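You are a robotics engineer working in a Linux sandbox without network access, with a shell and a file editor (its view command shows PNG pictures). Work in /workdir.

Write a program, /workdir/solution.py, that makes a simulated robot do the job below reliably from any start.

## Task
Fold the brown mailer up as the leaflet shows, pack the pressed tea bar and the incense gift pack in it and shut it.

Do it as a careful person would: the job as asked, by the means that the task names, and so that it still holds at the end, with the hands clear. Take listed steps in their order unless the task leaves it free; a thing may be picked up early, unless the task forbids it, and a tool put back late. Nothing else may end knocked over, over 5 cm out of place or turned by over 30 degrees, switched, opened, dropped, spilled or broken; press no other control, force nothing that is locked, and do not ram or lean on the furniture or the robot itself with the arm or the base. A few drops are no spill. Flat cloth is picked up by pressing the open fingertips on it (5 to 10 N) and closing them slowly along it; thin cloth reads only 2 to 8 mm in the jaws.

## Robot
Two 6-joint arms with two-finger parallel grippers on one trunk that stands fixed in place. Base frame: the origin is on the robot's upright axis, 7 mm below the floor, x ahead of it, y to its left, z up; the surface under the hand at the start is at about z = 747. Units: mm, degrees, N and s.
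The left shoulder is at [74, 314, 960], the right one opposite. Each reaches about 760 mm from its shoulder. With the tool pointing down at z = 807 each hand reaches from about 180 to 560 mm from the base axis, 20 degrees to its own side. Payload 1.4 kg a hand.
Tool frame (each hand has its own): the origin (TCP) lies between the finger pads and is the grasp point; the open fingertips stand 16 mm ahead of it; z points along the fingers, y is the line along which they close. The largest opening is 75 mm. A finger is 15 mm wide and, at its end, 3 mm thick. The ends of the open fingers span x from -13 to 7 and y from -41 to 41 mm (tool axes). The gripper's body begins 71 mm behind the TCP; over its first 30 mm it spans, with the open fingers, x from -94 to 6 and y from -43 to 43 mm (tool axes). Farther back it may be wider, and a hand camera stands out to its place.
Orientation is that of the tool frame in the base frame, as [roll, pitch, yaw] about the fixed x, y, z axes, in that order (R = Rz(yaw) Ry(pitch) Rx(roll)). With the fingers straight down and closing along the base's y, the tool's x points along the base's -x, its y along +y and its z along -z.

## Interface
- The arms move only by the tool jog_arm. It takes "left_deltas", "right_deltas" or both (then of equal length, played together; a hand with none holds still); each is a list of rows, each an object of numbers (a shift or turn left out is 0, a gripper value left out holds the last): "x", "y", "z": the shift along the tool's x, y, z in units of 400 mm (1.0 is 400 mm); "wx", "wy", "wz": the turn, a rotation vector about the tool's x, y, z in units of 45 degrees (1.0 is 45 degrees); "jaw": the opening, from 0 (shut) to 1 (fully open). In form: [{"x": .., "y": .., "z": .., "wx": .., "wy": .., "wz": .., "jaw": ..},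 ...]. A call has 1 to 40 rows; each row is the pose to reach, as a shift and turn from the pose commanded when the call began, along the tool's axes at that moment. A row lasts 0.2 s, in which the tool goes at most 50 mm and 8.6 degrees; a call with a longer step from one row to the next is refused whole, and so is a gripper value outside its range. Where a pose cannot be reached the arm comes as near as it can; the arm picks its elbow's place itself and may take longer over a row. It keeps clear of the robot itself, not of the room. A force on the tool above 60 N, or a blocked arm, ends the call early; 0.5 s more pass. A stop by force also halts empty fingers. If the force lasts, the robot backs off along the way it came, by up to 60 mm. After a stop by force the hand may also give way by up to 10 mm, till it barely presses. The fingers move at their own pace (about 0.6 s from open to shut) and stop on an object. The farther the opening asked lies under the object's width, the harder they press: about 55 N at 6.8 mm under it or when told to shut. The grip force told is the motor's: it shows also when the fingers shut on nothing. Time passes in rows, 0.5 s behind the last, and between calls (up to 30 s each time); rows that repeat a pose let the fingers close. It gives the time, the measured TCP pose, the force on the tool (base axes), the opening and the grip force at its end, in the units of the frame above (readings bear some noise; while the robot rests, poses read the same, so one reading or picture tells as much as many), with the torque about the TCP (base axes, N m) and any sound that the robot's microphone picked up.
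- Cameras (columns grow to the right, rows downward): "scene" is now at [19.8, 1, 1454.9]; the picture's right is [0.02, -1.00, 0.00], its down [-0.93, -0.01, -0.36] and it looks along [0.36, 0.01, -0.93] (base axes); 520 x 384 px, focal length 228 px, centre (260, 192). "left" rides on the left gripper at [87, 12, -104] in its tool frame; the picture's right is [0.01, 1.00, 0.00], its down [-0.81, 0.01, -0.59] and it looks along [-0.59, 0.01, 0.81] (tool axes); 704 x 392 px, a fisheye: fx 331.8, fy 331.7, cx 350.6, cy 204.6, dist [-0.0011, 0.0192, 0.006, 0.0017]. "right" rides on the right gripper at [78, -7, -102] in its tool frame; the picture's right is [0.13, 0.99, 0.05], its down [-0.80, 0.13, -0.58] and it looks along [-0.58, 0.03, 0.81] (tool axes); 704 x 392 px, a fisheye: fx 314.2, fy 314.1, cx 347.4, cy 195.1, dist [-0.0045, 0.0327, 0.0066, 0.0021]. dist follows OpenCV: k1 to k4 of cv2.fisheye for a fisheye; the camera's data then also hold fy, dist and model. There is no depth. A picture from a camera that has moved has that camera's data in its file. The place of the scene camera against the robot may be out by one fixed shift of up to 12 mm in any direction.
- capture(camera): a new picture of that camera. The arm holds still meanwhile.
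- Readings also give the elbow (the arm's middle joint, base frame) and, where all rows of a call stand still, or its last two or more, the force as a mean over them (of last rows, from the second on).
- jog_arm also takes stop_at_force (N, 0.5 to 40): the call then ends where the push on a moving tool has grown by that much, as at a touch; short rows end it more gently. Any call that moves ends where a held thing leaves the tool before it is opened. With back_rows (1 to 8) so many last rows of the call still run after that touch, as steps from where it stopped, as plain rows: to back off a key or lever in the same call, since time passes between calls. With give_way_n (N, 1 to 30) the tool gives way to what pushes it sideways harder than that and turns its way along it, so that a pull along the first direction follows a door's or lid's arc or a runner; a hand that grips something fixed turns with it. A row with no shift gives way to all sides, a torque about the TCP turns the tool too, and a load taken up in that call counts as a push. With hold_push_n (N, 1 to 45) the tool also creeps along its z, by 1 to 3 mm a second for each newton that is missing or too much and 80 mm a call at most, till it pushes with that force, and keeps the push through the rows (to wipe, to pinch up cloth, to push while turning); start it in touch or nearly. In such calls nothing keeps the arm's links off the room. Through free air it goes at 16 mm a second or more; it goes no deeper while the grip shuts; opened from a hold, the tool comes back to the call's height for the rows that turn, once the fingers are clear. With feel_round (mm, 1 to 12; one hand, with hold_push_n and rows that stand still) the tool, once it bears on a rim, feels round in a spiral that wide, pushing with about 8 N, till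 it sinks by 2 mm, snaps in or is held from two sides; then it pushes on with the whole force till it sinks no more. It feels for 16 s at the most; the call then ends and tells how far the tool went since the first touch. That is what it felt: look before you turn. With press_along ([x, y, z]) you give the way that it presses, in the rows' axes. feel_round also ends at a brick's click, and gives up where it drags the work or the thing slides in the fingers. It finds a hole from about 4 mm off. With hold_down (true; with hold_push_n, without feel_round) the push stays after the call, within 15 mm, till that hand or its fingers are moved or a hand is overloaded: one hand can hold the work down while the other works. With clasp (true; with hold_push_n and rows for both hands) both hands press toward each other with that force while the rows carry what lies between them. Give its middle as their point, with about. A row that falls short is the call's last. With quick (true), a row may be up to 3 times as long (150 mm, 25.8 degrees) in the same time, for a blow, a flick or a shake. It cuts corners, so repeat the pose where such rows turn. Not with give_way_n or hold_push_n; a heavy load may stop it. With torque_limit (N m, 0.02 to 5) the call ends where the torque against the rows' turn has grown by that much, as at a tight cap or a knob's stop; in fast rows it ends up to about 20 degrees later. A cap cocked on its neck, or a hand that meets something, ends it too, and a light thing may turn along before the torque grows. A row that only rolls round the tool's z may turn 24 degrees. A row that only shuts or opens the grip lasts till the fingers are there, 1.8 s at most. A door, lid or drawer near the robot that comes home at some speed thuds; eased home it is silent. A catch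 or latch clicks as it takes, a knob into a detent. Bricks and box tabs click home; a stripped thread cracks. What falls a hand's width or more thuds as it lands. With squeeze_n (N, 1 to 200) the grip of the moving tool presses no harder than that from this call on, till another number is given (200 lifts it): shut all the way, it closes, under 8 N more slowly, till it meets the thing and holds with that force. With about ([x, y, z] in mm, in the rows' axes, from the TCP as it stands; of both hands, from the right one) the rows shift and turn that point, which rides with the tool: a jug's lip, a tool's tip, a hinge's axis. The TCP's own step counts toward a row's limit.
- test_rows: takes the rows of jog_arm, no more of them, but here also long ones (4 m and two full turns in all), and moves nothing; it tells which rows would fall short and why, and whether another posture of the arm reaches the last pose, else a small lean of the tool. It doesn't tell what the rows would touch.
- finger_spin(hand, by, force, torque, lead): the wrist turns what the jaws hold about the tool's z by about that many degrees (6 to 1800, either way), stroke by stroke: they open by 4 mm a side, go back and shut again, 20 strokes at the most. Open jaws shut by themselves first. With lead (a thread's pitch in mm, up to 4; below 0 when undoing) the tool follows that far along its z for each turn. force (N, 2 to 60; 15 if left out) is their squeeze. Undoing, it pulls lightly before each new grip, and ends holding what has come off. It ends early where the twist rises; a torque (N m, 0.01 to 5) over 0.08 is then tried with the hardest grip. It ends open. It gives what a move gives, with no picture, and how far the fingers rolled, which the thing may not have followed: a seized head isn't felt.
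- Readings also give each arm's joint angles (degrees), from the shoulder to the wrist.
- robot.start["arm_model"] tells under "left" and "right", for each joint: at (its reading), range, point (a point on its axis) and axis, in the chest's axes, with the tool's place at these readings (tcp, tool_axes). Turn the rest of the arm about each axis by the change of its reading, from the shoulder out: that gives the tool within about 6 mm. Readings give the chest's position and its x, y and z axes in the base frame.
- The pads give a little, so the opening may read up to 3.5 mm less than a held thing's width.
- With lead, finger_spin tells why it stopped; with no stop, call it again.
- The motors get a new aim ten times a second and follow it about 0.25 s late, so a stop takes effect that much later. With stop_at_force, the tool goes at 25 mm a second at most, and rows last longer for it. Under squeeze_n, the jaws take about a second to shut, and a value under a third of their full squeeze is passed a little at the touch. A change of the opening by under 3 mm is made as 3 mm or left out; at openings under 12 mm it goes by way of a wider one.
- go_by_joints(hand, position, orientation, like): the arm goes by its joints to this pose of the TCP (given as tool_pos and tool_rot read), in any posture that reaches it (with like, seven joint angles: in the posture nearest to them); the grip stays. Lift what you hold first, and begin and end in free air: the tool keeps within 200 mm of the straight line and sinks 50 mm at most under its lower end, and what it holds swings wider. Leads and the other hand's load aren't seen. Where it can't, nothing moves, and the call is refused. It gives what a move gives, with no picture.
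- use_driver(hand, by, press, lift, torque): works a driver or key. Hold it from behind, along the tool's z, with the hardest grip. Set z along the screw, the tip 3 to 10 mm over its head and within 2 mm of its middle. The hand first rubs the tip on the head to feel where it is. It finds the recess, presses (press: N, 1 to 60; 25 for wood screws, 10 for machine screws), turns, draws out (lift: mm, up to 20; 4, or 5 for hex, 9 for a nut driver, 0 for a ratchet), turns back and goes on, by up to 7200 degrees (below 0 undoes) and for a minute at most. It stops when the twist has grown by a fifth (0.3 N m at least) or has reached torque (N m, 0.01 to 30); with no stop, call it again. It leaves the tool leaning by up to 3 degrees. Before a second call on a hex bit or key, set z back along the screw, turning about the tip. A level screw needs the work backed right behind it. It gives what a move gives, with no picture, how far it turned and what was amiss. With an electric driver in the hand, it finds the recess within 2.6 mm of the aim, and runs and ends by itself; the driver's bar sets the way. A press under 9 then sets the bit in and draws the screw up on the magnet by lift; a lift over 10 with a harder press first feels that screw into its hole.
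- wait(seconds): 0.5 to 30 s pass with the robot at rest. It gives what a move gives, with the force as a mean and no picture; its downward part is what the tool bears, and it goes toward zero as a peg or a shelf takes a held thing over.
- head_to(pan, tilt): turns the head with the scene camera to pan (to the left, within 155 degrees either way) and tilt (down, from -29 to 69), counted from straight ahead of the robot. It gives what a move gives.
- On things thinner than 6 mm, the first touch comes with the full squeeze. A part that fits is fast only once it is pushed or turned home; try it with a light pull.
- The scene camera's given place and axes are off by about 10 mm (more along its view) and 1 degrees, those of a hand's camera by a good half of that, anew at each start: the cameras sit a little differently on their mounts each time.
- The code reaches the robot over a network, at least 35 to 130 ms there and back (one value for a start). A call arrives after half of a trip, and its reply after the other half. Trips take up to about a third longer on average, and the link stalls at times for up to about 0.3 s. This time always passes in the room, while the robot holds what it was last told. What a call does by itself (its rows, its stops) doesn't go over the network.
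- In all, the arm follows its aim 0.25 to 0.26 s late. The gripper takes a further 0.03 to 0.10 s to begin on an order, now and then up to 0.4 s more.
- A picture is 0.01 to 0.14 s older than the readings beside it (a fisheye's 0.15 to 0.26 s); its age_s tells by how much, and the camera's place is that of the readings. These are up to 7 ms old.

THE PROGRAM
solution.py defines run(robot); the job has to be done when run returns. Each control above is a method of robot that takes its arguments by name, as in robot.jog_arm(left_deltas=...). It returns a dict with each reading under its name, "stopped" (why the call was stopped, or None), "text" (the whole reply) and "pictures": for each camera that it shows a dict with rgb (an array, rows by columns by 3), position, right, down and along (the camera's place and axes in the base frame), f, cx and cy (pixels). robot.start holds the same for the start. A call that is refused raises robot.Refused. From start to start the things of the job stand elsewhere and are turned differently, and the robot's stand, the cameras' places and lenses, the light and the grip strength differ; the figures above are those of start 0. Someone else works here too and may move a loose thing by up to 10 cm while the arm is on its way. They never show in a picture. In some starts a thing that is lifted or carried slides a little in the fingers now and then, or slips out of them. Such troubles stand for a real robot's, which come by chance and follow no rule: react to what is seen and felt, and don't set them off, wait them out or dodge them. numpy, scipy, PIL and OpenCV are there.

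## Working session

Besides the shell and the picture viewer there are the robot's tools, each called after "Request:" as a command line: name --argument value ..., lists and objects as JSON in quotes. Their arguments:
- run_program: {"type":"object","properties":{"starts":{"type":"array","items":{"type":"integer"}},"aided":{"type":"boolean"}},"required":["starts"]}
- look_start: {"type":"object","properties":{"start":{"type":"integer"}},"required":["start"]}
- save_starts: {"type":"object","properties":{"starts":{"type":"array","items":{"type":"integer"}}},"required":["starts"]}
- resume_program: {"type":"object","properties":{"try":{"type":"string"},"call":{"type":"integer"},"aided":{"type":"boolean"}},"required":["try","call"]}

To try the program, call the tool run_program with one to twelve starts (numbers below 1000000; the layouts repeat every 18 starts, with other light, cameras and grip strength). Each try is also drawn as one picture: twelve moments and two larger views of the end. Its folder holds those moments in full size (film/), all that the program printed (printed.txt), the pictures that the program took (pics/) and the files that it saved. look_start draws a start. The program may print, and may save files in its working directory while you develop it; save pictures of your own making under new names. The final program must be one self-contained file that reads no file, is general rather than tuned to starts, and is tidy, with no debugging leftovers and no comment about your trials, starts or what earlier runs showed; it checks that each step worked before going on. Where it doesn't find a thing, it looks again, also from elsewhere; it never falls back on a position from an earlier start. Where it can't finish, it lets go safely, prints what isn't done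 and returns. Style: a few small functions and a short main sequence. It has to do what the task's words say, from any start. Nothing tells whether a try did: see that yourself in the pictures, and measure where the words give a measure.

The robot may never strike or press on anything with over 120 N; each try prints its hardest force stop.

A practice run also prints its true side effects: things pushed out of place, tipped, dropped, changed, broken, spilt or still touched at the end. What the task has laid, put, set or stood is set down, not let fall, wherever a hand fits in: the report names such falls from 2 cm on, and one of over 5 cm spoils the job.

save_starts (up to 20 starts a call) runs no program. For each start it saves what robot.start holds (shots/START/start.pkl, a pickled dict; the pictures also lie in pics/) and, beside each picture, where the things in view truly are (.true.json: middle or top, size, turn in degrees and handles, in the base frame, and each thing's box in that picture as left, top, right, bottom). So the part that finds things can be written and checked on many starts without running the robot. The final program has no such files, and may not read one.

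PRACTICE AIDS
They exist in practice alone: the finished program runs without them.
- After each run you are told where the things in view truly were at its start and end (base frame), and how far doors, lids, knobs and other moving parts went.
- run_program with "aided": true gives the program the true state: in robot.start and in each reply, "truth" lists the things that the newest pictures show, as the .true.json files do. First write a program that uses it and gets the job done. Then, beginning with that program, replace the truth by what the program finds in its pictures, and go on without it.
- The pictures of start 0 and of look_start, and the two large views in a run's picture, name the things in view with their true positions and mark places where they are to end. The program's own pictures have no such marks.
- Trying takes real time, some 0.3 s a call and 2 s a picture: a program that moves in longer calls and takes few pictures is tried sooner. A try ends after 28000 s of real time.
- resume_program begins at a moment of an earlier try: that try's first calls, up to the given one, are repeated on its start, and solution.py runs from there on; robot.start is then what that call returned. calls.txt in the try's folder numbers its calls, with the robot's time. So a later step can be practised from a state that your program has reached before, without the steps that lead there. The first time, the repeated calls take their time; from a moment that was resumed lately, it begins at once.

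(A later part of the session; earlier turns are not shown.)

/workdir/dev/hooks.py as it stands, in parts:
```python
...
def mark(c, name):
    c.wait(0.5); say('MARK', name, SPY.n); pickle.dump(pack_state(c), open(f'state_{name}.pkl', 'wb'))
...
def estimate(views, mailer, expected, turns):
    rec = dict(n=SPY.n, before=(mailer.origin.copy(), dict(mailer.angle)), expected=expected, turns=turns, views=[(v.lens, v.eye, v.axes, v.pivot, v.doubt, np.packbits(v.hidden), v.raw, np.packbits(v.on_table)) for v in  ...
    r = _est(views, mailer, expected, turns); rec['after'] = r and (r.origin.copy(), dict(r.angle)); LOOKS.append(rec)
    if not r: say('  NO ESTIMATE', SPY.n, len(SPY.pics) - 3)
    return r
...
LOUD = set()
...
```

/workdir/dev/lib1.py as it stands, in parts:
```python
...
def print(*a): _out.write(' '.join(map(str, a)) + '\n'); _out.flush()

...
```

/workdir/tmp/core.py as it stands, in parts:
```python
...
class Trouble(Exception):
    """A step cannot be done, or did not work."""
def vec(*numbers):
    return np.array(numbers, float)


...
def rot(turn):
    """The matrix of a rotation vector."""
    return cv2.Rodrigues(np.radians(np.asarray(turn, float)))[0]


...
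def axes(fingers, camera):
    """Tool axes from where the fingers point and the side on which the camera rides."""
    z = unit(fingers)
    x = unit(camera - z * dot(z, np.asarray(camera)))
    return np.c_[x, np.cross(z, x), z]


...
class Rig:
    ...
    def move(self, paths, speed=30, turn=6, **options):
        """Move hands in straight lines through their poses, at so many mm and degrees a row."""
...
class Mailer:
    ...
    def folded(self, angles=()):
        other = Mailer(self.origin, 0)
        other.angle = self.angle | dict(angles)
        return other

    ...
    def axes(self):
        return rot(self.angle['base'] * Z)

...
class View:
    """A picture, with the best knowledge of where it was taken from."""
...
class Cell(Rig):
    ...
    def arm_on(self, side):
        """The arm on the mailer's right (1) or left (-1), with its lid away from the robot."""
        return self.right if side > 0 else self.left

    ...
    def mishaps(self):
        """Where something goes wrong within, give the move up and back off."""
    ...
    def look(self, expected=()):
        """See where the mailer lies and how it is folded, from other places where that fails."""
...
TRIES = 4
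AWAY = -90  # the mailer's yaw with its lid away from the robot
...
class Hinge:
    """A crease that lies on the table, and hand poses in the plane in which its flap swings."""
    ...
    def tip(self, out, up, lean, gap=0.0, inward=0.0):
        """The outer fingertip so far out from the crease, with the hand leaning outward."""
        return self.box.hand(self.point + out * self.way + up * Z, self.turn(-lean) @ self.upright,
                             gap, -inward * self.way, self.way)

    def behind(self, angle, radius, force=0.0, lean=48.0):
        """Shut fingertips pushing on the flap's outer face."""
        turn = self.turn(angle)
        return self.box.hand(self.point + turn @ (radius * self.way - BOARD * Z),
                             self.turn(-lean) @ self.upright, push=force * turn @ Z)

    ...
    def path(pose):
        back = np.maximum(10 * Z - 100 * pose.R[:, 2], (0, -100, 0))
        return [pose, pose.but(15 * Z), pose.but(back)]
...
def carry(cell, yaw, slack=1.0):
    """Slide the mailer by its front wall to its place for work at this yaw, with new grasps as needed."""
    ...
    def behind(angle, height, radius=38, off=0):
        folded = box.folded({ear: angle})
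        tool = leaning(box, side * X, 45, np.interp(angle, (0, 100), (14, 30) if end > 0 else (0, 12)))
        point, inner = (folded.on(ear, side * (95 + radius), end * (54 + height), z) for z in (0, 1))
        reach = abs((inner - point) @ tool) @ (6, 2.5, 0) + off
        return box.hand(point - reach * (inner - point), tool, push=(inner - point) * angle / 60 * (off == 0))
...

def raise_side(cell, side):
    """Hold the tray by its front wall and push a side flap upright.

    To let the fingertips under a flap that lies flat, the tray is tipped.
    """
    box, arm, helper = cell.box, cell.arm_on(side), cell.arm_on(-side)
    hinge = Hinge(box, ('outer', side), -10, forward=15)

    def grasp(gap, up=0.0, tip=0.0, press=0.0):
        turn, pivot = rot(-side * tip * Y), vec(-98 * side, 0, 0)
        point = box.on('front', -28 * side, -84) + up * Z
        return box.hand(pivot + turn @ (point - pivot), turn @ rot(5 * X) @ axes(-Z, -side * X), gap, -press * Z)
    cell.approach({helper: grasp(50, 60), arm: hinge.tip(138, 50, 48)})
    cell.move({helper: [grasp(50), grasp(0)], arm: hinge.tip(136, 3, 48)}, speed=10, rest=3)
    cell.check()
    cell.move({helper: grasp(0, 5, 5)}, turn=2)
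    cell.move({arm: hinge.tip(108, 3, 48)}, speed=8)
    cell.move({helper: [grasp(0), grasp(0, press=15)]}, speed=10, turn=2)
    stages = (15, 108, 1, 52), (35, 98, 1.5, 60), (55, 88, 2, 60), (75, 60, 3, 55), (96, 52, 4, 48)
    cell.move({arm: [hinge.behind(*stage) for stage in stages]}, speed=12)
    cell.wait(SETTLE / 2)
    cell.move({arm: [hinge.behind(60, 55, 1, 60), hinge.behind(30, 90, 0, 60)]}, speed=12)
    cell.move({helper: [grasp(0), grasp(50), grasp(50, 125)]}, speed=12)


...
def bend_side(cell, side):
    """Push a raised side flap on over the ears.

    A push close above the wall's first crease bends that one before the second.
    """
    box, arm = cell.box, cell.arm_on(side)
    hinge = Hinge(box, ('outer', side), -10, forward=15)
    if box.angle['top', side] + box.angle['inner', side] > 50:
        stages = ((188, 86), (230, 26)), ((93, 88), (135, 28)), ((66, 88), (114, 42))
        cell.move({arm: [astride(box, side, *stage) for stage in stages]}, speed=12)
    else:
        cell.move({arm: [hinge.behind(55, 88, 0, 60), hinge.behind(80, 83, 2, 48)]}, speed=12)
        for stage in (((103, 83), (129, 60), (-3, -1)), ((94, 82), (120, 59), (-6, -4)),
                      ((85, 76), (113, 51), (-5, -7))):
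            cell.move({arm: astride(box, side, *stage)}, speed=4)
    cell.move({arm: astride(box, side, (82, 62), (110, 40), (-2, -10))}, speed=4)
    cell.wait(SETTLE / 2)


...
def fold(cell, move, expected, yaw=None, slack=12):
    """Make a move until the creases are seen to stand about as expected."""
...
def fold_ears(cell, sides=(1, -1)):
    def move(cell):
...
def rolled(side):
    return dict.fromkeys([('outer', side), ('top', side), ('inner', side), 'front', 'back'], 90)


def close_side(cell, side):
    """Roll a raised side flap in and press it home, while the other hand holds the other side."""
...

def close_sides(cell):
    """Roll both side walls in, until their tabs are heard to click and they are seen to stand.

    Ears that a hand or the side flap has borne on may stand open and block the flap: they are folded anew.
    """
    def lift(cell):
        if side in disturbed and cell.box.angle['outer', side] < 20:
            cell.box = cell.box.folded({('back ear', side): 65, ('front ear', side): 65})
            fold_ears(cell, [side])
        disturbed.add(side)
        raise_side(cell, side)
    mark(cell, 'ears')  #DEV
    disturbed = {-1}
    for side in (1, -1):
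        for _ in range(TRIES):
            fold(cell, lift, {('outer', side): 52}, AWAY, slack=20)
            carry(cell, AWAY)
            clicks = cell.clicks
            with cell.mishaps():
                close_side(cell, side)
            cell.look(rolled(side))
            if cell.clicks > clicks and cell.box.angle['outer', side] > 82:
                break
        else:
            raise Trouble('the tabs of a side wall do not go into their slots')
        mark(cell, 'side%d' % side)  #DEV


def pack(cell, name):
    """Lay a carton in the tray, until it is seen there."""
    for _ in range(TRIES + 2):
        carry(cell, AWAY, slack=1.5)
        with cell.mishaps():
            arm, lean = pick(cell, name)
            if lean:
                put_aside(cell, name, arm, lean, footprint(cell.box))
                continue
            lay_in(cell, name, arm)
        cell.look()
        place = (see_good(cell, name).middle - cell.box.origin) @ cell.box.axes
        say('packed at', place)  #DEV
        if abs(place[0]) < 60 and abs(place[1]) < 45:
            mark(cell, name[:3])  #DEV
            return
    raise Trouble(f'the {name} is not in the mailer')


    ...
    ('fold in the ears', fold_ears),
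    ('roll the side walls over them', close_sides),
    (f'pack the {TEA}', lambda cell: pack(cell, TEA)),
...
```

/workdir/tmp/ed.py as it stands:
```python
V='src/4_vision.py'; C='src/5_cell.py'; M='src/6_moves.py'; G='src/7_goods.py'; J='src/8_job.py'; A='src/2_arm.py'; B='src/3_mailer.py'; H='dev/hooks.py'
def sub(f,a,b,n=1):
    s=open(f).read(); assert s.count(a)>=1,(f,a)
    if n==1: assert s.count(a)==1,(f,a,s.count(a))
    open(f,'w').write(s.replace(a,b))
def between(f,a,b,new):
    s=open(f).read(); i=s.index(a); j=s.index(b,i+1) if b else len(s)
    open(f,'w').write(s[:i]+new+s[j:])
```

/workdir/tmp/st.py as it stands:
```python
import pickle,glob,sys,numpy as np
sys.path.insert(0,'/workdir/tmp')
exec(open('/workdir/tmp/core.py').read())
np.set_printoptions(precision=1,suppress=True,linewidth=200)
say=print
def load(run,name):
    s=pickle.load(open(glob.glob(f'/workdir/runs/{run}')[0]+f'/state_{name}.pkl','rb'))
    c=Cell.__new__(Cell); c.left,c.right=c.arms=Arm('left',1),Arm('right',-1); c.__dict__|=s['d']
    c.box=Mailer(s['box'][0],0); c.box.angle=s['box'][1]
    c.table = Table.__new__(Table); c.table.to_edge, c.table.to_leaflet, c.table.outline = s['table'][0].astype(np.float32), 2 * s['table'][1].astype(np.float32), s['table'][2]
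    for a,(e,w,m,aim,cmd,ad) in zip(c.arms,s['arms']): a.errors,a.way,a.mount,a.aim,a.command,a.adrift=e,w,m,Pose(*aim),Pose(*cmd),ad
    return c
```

```bash
cd /workdir && ./oo 078_start102 | cut -c1-170 | grep -v "| *$"
```

```text
Tue Jan 5 03:37:48 UTC 2027
#### /workdir/runs/078_start102
477 l[-232.8 -13.2 3.7] F[-1 0 1] g0.0/45 r[28.9 -56. 29.9] F[-1 1 2] g2.2/58 | F=90 Lid=0 M(387, -8, 754, -93, 5)
 MISSING 478 279 pic 1
479 r[32. -57.3 41.2] F[-2 0 -2] g1.9/57 | M(386, -10, 767, -93, 6)
480 l[-208.4 -10.8 4.5] F[0 1 0] g0.0/44 | M(386, -11, 767, -93, 6)
481 r[29.9 -56.5 28.7] F[5 -2 14] g2.2/58 | Li=4.3 Lt=4.9 Lo=9 M(388, -10, 753, -94, 4)
482 l[-85.8 -14.6 61.2] F[0 -1 0] g0.0/44 | F=88 Lfe=74 Lbe=68 Lo=3 Lt=47.5 Li=-0.6 B=87 M(388, -10, 751, -94, 2)
484 l[-178.8 -9. 43.4] F[0 1 1] g0.0/45 | Lt=46.6
485 r[31. -54.2 156.5] F[1 0 -1] g49.9/0 | M(386, -10, 749, -94, 0)
 look 490 p2 (863, [0, 0, 0]) [381.6 21.8] -104 err [-5.4 -2.2] 0.1 Lo=7 Lt=-26 Li=14 | F=88 B=88 Tk=19 Rfe=90 Rbe=89 Ro=90 Rt=91 Ri=89 Lfe=74 Lbe=68 Lo=2 Lt=35
carry left [-25, -1] 3
 look 503 p6 (806, [0, 0, 0]) [396.4 3.3] -89 err [-4.6 -0.7] -0.3 Lt=-22 Li=18 | F=89
> press_home 1 @503  look 535 p12 (869, [0, 0, 0]) [399.3 32.8] -98 err [-4.7 -2.2] 0.7 Lt=-23 Li=17 | Lfe=96 Lbe=82 Li=-2
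539 l[-232.2 -15.7 3.4] F[1 -2 1] g0.0/44 r[30.2 -56.5 28.8] F[0 0 2] g1.9/58 | Lid=0 M(402, 35, 753, -98, 4)
541 r[33.3 -56.7 40.5] F[-4 2 -1] g1.9/58 | M(402, 34, 767, -98, 6)
542 l[-206.2 -10.8 4.3] F[-1 0 0] g0.0/45 | M(402, 33, 767, -98, 6)
543 r[29.4 -59.8 27.2] F[3 -1 13] g1.9/59 | M(400, 36, 752, -98, 3)
544 l[-89.5 -13.7 60.4] F[-3 1 -1] g0.0/45 | Lt=47.5 Li=0.5 M(400, 35, 752, -99, 3)
547 r[31.1 -54.6 157.2] F[3 -1 -1] g49.9/0 | M(397, 36, 749, -99, 0)
carry left [-25, -1] 3
601 l[-233.5 -11.9 4. ] F[-1 0 0] g0.0/42 r[29.6 -56.5 30.2] F[2 -1 0] g1.9/58 | Lid=-0 M(401, 34, 753, -99, 4)
603 r[33.5 -56.7 41. ] F[-3 1 -1] g1.9/58 | M(401, 31, 766, -99, 6)
605 r[28.4 -59.2 28.5] F[6 -2 14] g1.9/58 | M(399, 35, 753, -99, 3)
606 l[-89.3 -13.8 59.2] F[-4 2 0] g0.0/41 | F=89 Lt=48.8 Li=-0.1 M(399, 34, 752, -100, 3)
607 | Lw=-0
609 r[31.9 -54.5 155.5] F[3 -3 -2] g49.9/0 | M(398, 34, 749, -100, 0)
carry left [-25, -1] 3
663 l[-232.9 -13.5 3.9] F[0 -1 0] g0.0/45 r[29. -55.8 29.7] F[1 0 2] g1.9/58 | Lid=0 M(403, 33, 753, -100, 4)
665 r[32.6 -57.3 40.7] F[-3 3 -1] g1.9/58 | M(401, 31, 766, -100, 6)
666 l[-206.6 -11.1 4.4] F[-2 2 -1] g0.0/45 | M(401, 30, 765, -100, 6)
667 r[29.6 -58.8 28.3] F[3 0 13] g1.9/58 | M(401, 33, 753, -100, 3)
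668 l[-87.9 -14.8 59.4] F[-1 0 -1] g0.0/45 | Lt=48.8 Li=0.5 M(401, 32, 753, -100, 3)
670 l[-177.9 -9.5 44.5] F[2 -3 1] g0.0/44 | Lt=46.9
671 r[31.2 -55. 154.4] F[2 -1 -2] g49.9/0 | M(399, 32, 749, -101, 0)
carry left [-25, -1] 3
725 l[-233.2 -12.5 4.9] F[0 0 1] g0.0/39 r[29.4 -56.1 29.6] F[-1 1 3] g1.9/58 | Lid=0 M(400, 36, 754, -99, 4)
727 r[33.5 -57. 40.8] F[-2 1 -1] g1.9/58 | M(399, 34, 767, -99, 6)
729 r[29.4 -59.6 27.8] F[7 -2 14] g1.9/58 | M(398, 37, 753, -99, 3)
730 l[-89.1 -14.9 59.4] F[-3 1 0] g0.0/39 | F=89 Lt=48.8 Li=0.5 M(398, 36, 752, -100, 3)
731 | Lw=-0
732 l[-178.6 -9.8 44.4] F[2 -2 1] g0.0/40 | Lt=46.1
733 r[31.9 -54.7 153.8] F[3 -1 -1] g49.9/0 | M(396, 36, 749, -100, 0)
Traceback (most recent call last):
 File "solution.py", line 2059, in run
 trial(c)
 ~~~~~^^^
 File "solution.py", line 2115, in trial
 fold(c, lift, {('outer', side): 52}, AWAY, slack=20)
 ~~~~^^^^^^^^^^^^^^^^^^^^^^^^^^^^^^^^^^^^^^^^^^^^^^^^
 File "solution.py", line 1830, in fold
 raise Trouble('the card does not stay folded')
<run_path>.Trouble: the card does not stay folded

END 738 | true F=89 B=89 Tk=19 Rfe=90 Rbe=90 Ro=90 Rt=91 Ri=88 Lfe=96 Lbe=82 Lo=2 Lt=36 Li=-2
```

```bash
cd /workdir && grep -n "def estimate" -A4 dev/hooks.py | cut -c200-420; cat > tmp/v107.py <<'E'
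from st import *
import json,sys
from PIL import Image
pics,FITS,LOOKS=pickle.load(open('/workdir/runs/076_start107/log.pkl','rb'))
def mkview(t,rgb=None,js=None):
    lens,eye,ax,piv,dbt,hid,raw,ont=t[:8]
    v=View(lens|{'rgb':raw if rgb is None else rgb}); sh=v.hidden.shape
    v.eye,v.axes,v.pivot,v.doubt=eye,ax,piv,dbt
    v.hidden=np.unpackbits(hid)[:sh[0]*sh[1]].reshape(sh).copy(); v.on_table=np.unpackbits(ont)[:sh[0]*sh[1]].reshape(sh).copy()
    if js and 'dist' in lens:
        A0=np.c_[lens['right'],lens['down'],lens['along']]; A1=np.c_[js['right'],js['down'],js['along']]
        d=vec(*js['position'])-lens['position']; v.eye=eye+d; v.pivot=piv+d; v.axes=A1@A0.T@ax
    if 'dist' not in lens: v.tones=c.head[2]
    return v
c=load('076_start107','side1')
L=[l for l in LOOKS if l['n']>385][0]; print(L['n'],L['expected'])
def go(n,box,exp):
    d='/workdir/runs/075_start107/pics/'
    vs=[mkview(t,np.array(Image.open(f'{d}{n+k}_{nm}.png').convert('RGB')),json.load(open(f'{d}{n+k}_{nm}.json'))) for k,(t,nm) in enumerate(zip(L['views'],('scene','left','right')))]
    r=estimate(vs,box,exp,range(-40,41,4))
    print(n,r and (r.quality,r.origin,[round(r.angle[k]) for k in ('base',('outer',-1),('top',-1),('inner',-1),'back','lid','tuck')]))
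    return r or box
if __name__=='__main__':
  for exp in ({('outer',-1):52},{('outer',-1):52,('top',-1):0}):
    b=go(427,c.box,{})
    for n,e in ((444,exp),(456,{}),(468,{}),(480,{}),(490,{}),(507,exp),(524,exp),(541,exp),(572,rolled(-1)),(603,rolled(-1)),(634,rolled(-1))): b=go(n,b,e)
E
cd tmp && python3 v107.py
```

```text
s(v.on_table)) for v in views], truth=dict(SPY.A), T=SPY.T.get('brown mailer'))



401 {('outer', -1): 52}
427 ((898, [0, 0, 0]), array([395.3,  -6.9, 732.7]), [-93, 0, 0, 1, 92, -1, 8])
444 ((793, [2326, 0, 0]), array([396.5, -11.2, 732.7]), [-93, 26, 6, 8, 88, 0, 8])
456 ((801, [2254, 0, 0]), array([396.9, -11.7, 732.7]), [-93, 24, 7, 9, 88, 1, 8])
468 ((823, [2214, 0, 0]), array([397.2, -11.9, 732.7]), [-93, 24, 9, 9, 88, 1, 8])
480 ((815, [2213, 0, 0]), array([397. , -12. , 732.7]), [-93, 24, 8, 8, 88, 1, 8])
490 ((819, [2224, 0, 0]), array([397.3, -11. , 732.7]), [-93, 24, 10, 9, 88, 0, 8])
507 ((854, [0, 17, 0]), array([394.8, -11.3, 732.7]), [-93, 38, 23, 24, 88, 1, 7])
524 ((919, [0, 0, 0]), array([395.2, -12.1, 732.7]), [-93, 25, 34, 33, 88, 1, 8])
541 ((924, [0, 0, 0]), array([393.6, -12.9, 732.7]), [-93, 28, 36, 32, 88, 0, 9])
572 ((939, [0, 0, 0]), array([394. , -11.7, 732.7]), [-92, 33, 69, 49, 88, 1, 8])
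603 ((970, [0, 0, 0]), array([401.2, -16.8, 732.7]), [-93, 46, 89, 91, 89, 0, 7])
634 ((974, [0, 0, 0]), array([405.7, -16.7, 732.7]), [-94, 46, 88, 91, 88, 1, 7])
427 ((898, [0, 0, 0]), array([395.3,  -6.9, 732.7]), [-93, 0, 0, 1, 92, -1, 8])
444 ((886, [0, 0, 0]), array([396.4, -11. , 732.7]), [-93, 21, 54, 9, 88, 0, 8])
456 ((894, [0, 0, 0]), array([396.7, -11.6, 732.7]), [-93, 19, 56, 10, 88, 1, 8])
468 ((918, [0, 0, 0]), array([396.9, -12.1, 732.7]), [-93, 19, 56, 10, 88, 1, 8])
480 ((913, [0, 0, 0]), array([396.7, -12.1, 732.7]), [-93, 19, 56, 10, 87, 1, 8])
490 ((928, [0, 0, 0]), array([397. , -11.3, 732.7]), [-93, 19, 56, 10, 88, 0, 8])
507 ((925, [0, 0, 0]), array([395.8, -11.9, 732.7]), [-93, 22, 56, 10, 88, 1, 8])
524 ((922, [0, 0, 0]), array([395.2, -12.3, 732.7]), [-93, 24, 56, 10, 88, 1, 8])
541 ((927, [0, 0, 0]), array([393.5, -12.5, 732.7]), [-93, 28, 57, 9, 88, 0, 8])
572 ((902, [0, 0, 0]), array([394. , -11.3, 732.7]), [-92, 33, 81, 36, 88, 1, 8])
603 ((970, [0, 0, 0]), array([401.2, -16.8, 732.7]), [-93, 46, 84, 91, 89, 0, 7])
634 ((975, [0, 0, 0]), array([405.7, -16.7, 732.7]), [-94, 46, 89, 91, 88, 1, 7])
```

```bash
cd /workdir && python3 - <<'E'
import sys; sys.path.insert(0,'tmp')
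from ed import *
between(J,"def close_sides(cell):","def pack(",'''def finish_side(cell, side):
    """Raise a side flap and roll it in, until its tabs are heard to click and it is seen to stand."""
    for _ in range(TRIES):
        fold(cell, lambda cell: raise_side(cell, side), {('outer', side): 52, ('top', side): 0}, AWAY, slack=20)
        carry(cell, AWAY)
        clicks = cell.clicks
        with cell.mishaps():
            close_side(cell, side)
        cell.look(rolled(side))
        if cell.clicks > clicks and cell.box.angle['outer', side] > 82:
            mark(cell, 'side%d' % side)  #DEV
            return
    raise Trouble('the tabs of a side wall do not go into their slots')


def finish_sides(cell):
    """The hand that holds the left ears for the right side drags them open, so they are folded anew."""
    mark(cell, 'ears')  #DEV
    finish_side(cell, 1)
    cell.box = cell.box.folded({('back ear', -1): 65, ('front ear', -1): 65})
    fold_ears(cell, [-1])
    finish_side(cell, -1)


''')
sub(J,"over them', close_sides)","over them', finish_sides)")
sub(M,'''    To let the fingertips under a flap that lies flat, the tray is tipped.
    """
    box, arm, helper = cell.box, cell.arm_on(side), cell.arm_on(-side)
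    hinge = Hinge(box, ('outer', side), -10, forward=15)
''','''    To let the fingertips under a flap that lies flat, the tray is tipped.
    A flap whose farther creases have already given way is pushed short of them.
    """
    box, arm, helper = cell.box, cell.arm_on(side), cell.arm_on(-side)
    hinge = Hinge(box, ('outer', side), -10, forward=15)
    tool = rot(np.clip(90 - box.angle['front'], 0, 5) * X) @ axes(-Z, -side * X)
    under = [(108, 3, 48)]
    rising = [(15, 108, 1, 52), (35, 98, 1.5, 60), (55, 88, 2, 60), (75, 60, 3, 55), (96, 52, 4, 48)]
    if box.angle['top', side] + box.angle['inner', side] > 20:
        under.append((50, 9, 60))
        rising[:4] = [(angle, 50, 4, 60) for angle in (15, 35, 55, 75)]
''')
sub(M,"turn @ rot(5 * X) @ axes(-Z, -side * X), gap, -press * Z)","turn @ tool, gap, -press * Z)")
sub(M,"    cell.move({arm: hinge.tip(108, 3, 48)}, speed=8)\n","    cell.move({arm: [hinge.tip(*stage) for stage in under]}, speed=8)\n")
sub(M,"""    stages = (15, 108, 1, 52), (35, 98, 1.5, 60), (55, 88, 2, 60), (75, 60, 3, 55), (96, 52, 4, 48)
    cell.move({arm: [hinge.behind(*stage) for stage in stages]}, speed=12)
""","""    cell.move({arm: [hinge.behind(*stage) for stage in rising]}, speed=12)
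""")
E
cat > dev/t21.py <<'E'
def trial(c):
    raise_side(c,-1); c.look({('outer',-1):52,('top',-1):0})
    side=-1
    c.box = c.box.folded({('back ear', side): 65, ('front ear', side): 65})
    fold_ears(c, [side]); mark(c,'bent')
    LOUD.update(['raise_side','bend_side','roll_side'])
    global TRIES; TRIES=2
    finish_side(c,-1)
E
./mk t21 076_start102 side1
```

```text
resume 076_start102 472
```

Request:
resume_program --try "076_start102" --call 472 --aided true

```text
start 102: the program ran to its end; ended at 1415 s after 165 calls; force stops 0; side effects: none; picture: runs/079_start102/film.png
truly, at the start (base frame, mm): brown mailer middle [407.0, -257.0, 749.0], turned 19.0 degrees; pressed tea bar middle [368.0, -503.0, 757.0], turned 9.0 degrees; brown mailer inside top [406.0, -253.0, 751.0], turned 19.0 degrees; incense gift pack middle [320.0, 243.0, 756.0], turned 13.0 degrees; brown mailer left outer wall middle [286.0, -297.0, 749.0], turned to -0.0 degrees (shut 90.0, open 0.0); brown mailer left wall top middle [255.0, -308.0, 749.0], turned to 0.0 degrees (shut 90.0, open 0.0); brown mailer left inner wall middle [224.0, -318.0, 749.0], turned to 0.0 degrees (shut 90.0, open 0.0); brown mailer left back ear middle [269.0, -217.0, 749.0], turned to 0.0 degrees (shut 90.0, open 0.0); brown mailer left front ear middle [321.0, -372.0, 749.0], turned to -0.0 degrees (shut 90.0, open 0.0); brown mailer left lid wing middle [252.0, -134.0, 749.0], turned to 0.0 degrees (shut 90.0, open 0.0); brown mailer back wall middle [381.0, -177.0, 749.0], turned to -0.0 degrees (shut 90.0, open 0.0); brown mailer front wall middle [434.0, -335.0, 749.0], turned to 0.0 degrees (shut 90.0, open 0.0); brown mailer lid middle [355.0, -100.0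, 749.0], turned to -0.0 degrees (shut 90.0, open 0.0); brown mailer right back ear middle [494.0, -141.0, 749.0], turned to 0.0 degrees (shut 90.0, open 0.0); brown mailer tuck flap middle [330.0, -26.0, 749.0], turned to -0.0 degrees (shut 90.0, open 0.0); brown mailer right outer wall middle [529.0, -216.0, 749.0], turned to -0.0 degrees (shut 90.0, open 0.0)
truly, at the end (base frame, mm): brown mailer middle [399.0, 6.0, 749.0], turned -89.0 degrees; pressed tea bar middle [446.0, -504.0, 757.0], turned 0.0 degrees; brown mailer inside top [403.0, 7.0, 751.0], turned -89.0 degrees; incense gift pack middle [401.0, 369.0, 756.0], turned -8.0 degrees; brown mailer left lid wing middle [453.0, 116.0, 861.0], turned to -1.3 degrees (shut 90.0, open 0.0); brown mailer right lid wing middle [457.0, -101.0, 861.0], turned to -1.2 degrees (shut 90.0, open 0.0); brown mailer left wall top middle [397.0, 102.0, 808.0], turned to 92.0 degrees (shut 90.0, open 0.0); brown mailer right wall top middle [401.0, -89.0, 808.0], turned to 90.9 degrees (shut 90.0, open 0.0); brown mailer left outer wall middle [397.0, 105.0, 779.0], turned to 89.5 degrees (shut 90.0, open 0.0); brown mailer right outer wall middle [401.0, -92.0, 779.0], turned to 89.5 degrees (shut 90.0, open 0.0); brown mailer left inner wall middle [397.0, 98.0, 779.0], turned to 87.3 degrees (shut 90.0, open 0.0); brown mailer right inner wall middle [401.0, -85.0, 779.0], turned to 88.4 degrees (shut 90.0, open 0.0); brown mailer tuck flap middle [448.0, 7.0, 938.0], turned to 19.2 degrees (shut 90.0, open 0.0); brown mailer lid middle [455.0, 8.0, 861.0], turned to -0.6 degrees (shut 90.0, open 0.0); brown mailer back wall middle [453.0, 8.0, 779.0], turned to 89.4 degrees (shut 90.0, open 0.0); brown mailer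 front wall middle [345.0, 5.0, 779.0], turned to 90.4 degrees (shut 90.0, open 0.0)
truly, parts that move: brown mailer left outer wall turns from 90 (shut) to 0 (open) degrees: -0 at the start, -0 to 90.5 on the way, 89.5 at the end; brown mailer left wall top turns from 90 (shut) to 0 (open) degrees: 0 at the start, 0 to 100 on the way, 92 at the end; brown mailer left inner wall turns from 90 (shut) to 0 (open) degrees: 0 at the start, -1.6 to 109.8 on the way, 87.3 at the end; brown mailer left back ear turns from 90 (shut) to 0 (open) degrees: 0 at the start, 0 to 136.6 on the way, 89.5 at the end; brown mailer left front ear turns from 90 (shut) to 0 (open) degrees: -0 at the start, -0 to 158.8 on the way, 89.5 at the end; brown mailer left lid wing turns from 90 (shut) to 0 (open) degrees: 0 at the start, -11 to 0.2 on the way, -1.3 at the end; brown mailer back wall turns from 90 (shut) to 0 (open) degrees: -0 at the start, -0 to 89.4 on the way, 89.4 at the end; brown mailer front wall turns from 90 (shut) to 0 (open) degrees: 0 at the start, 0 to 90.9 on the way, 90.4 at the end
Backing off: the side wall is not rolled in
```

```bash
cd /workdir && ./oo 079_start102 | cut -c1-170 | grep -v "| *$"
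```

```text
Tue Jan 5 03:48:33 UTC 2027
#### /workdir/runs/079_start102
> raise_side -1 @473  look 490 p2 (865, [0, 0, 0]) [383.3 5.3] -97 err [-4.7 -0.7] -0.2 Lt=-18 Li=11 | F=91 B=89 Tk=19 Rfe=90 Rbe=90 Ro=90 Rt=91 Ri=89 Lfe=73 Lbe=66 Lt=23
carry left [-25, -1] 2
> press_home 1 @503  look 535 p12 (817, [0, 0, 0]) [400.5 12.6] -93 err [-4.5 0.6] 0.4 Lt=-15 Li=14 | Lfe=95 Lbe=82
540 l[-233.6 -11.8 4.4] F[-1 0 1] g0.0/44 r[28.3 -56.8 29.8] F[1 0 1] g2.2/58 | M(401, 12, 750, -93, 0)
542 r[32.8 -56.8 41.4] F[-3 2 0] g1.9/58 | M(401, 9, 763, -93, 5)
543 l[-150.4 -11.9 8.6] F[-1 1 0] g0.0/45 | Lt=36.8 Li=1.5 Lo=2
544 r[27.2 -56.4 28.2] F[3 -2 14] g1.9/58 | Lt=32.2 F=91 Lo=23 M(402, 13, 750, -93, 0)
545 l[-100.5 -9.4 58.3] F[-8 0 1] g0.0/45 | Lt=34.2 Li=-0.9 Lo=87 Lbe=89 M(404, 10, 750, -94, 0)
546 | M(404, 10, 749, -94, 0)
547 l[-178. -9.8 43.6] F[2 -2 1] g0.0/44 | Lt=32.7 Lo=49 Lbe=85
 look 553 p17 (655, [0, 0, 0]) [399. 10.4] -94 err [-5. 0.4] 0.2 Lt=-25 Li=17 | Lbe=85 Lo=49 Lt=33
> press_home 1 @555  glance 238 [0.8 0.3 0. ] -93.4 ('F', 87, 91) ('B', 87, 88)
> bend_side -1 @561 562 l[-110.1 -11.5 87.5] F[-1 -1 -2] g0.0/41 | Li=1.2 Lt=36.2 Lo=72 Lbe=88
563 l[-107.1 -12.6 76.5] F[-1 2 1] g34.6/0 | Li=4.4 Lt=49.6 Lo=74
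564 l[-95.5 -17.6 72.1] F[-2 -1 4] g34.2/0 | Lt=50.9 Lo=82 Lbe=89
565 l[-85.8 -17.1 71.8] F[-3 -2 13] g36.5/0 | Li=1.6 Lt=49.2 Lo=90 Lbe=90
566 l[-82.7 -17.1 68.1] F[-2 -5 20] g36.2/0 | Lt=90.3 Lbe=91
567 | Lbe=92
> roll_side -1 @567 568 l[-70.1 4.1 75.4] F[-3 -6 8] g49.9/0 | M(416, 7, 749, -97, 0)
569 l[-67.9 3.3 64.8] F[-4 -9 15] g46.7/0 | Lt=99.4 Lbe=90 M(416, 7, 749, -98, 0)
570 l[-69.1 11.4 59.2] F[-3 -7 16] g38.4/0 | Li=3.8 M(420, 6, 749, -99, 0)
571 l[-72.7 11.9 56.5] F[-1 -8 18] g29.4/0 | Lfe=94 M(420, 6, 749, -100, 0)
572 l[-70.1 20.5 56.3] F[1 -7 19] g25.3/0 | M(426, 3, 749, -103, 0)
573 l[-82.8 21. 56.8] F[-2 -3 11] g0.0/45 | Lfe=93
576 l[-83.1 22. 56.6] F[-3 -6 14] g0.0/45 | Lfe=93 M(426, 2, 749, -103, 0)
MISHAP the side wall is not rolled in
 look 587 p24 (755, [0, 0, 0]) [414.5 4. ] -100 err [-4.5 -1. ] 0.3 Lt=-35 Li=33 | Lfe=92 Lo=52 Lt=59
carry left [-25, -1] 3
> press_home 1 @602  glance 271 [0.2 0.1 0. ] -88.9 ('F', 87, 90) ('B', 87, 88)
> bend_side -1 @608 609 l[-91.2 -6.7 66.2] F[-1 0 -2] g66.6/0 | Li=2.2 Lt=67.2 Lo=78 Lbe=88
610 l[-101. -17.7 41.9] F[-1 1 9] g37.4/14 | Lt=83.5 Li=27.0 Lo=72
611 | Lt=82.2 Li=28.7
> roll_side -1 @611 612 l[-84. -12.6 45.9] F[-2 0 -1] g49.9/1 | Lt=85.6 Li=20.2 Lfe=94 Lo=82 M(399, 5, 750, -89, 0)
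613 l[-81.3 -11.6 38.4] F[-2 -2 1] g47.0/1 | Lt=91.1 Lo=90 Lbe=90 M(399, 5, 749, -89, 0)
614 l[-83.2 -7.4 29.6] F[-2 -3 3] g39.7/0 | Li=33.7 Lt=98.9 Ro=90 M(399, 5, 749, -90, 0)
615 l[-87.5 -5.9 25.9] F[-2 -2 3] g27.5/1 | Li=52.1 M(399, 4, 749, -90, 0)
616 l[-89.2 -5.8 23.2] F[0 -1 5] g23.7/1 | Li=58.8
617 l[-96.6 -7.3 25.6] F[7 3 6] g12.2/57 | Li=109.8 Lo=90 Lfe=90 Lt=66.5 M(399, 6, 750, -89, 1)
618 l[-98.3 -6.5 24. ] F[-3 -1 2] g8.6/37 | Li=106.8 Lt=73.4 B=88 M(399, 6, 750, -89, 0)
> sink_tabs -1 @618 620 l[-98.4 -6.7 21.3] F[-2 -1 9] g12.8/36 | Li=92.8 Lt=87.7 heard: click, click
> press_home -1 @626  look 636 p37 (816, [0, 0, 0]) [394.6 7.2] -89 err [-4.4 1.2] 0.2 | Lfe=90 Lbe=90 Lo=90 Lt=92 Li=87
END 637 | true F=90 B=89 Tk=19 Rfe=90 Rbe=90 Ro=90 Rt=91 Ri=88 Lfe=90 Lbe=90 Lo=90 Lt=92 Li=87
```

```bash
cd /workdir && python3 - <<'E'
import sys; sys.path.insert(0,'tmp')
from ed import *
sub(M,"    if box.angle['top', side] + box.angle['inner', side] > 20:","    if is_bent(box, side):")
sub(M,"    if box.angle['top', side] + box.angle['inner', side] > 50:","    if is_bent(box, side):")
sub(M,'''def raise_side(cell, side):''','''def is_bent(box, side):
    """Whether the farther creases of a side flap have given way; they are then the weakest."""
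    return box.angle['top', side] + box.angle['inner', side] > 18


def raise_side(cell, side):''')
sub(M,"    A flap whose farther creases have already given way is pushed short of them.\n","    One that is bent already is pushed short of the bend.\n")
E
./dd "range(18)" 2>&1 | tail -22; ./mk full
```

```text
    shove left [-190.  -51.    0.] [-0.  1.  0.] 95 -9.788419502009136
   blank leaflet:-2(r[ 391 -310  897] f0 swing)
LAYOUT 16
LAYOUT 17
LAYOUT 9
LAYOUT 10
LAYOUT 11
   pick margin:-3(r[ 587 -379  754] f0 move)
LAYOUT 12
   look/look/withdraw margin:-2(r[ 516 -462  839] f0 move)
   raise_front margin:-3(r[ 516 -461  826] f0 swing)
   raise_front/withdraw margin:-2(r[ 516 -462  839] f0 move)
LAYOUT 13
   blank leaflet:2(r[ 450 -222  892] f0 swing)
LAYOUT 14
   carry margin:-2(l[ 337 -101  818] f0 move)
LAYOUT 15
    shove left [-190.  -51.    0.] [-0.  1.  0.] 95 -12.004225895123456
    shove left [-190.  -51.    0.] [-0.  1.  0.] 95 -9.788419502009136
   blank leaflet:-2(r[ 391 -310  897] f0 swing)
LAYOUT 16
LAYOUT 17
```

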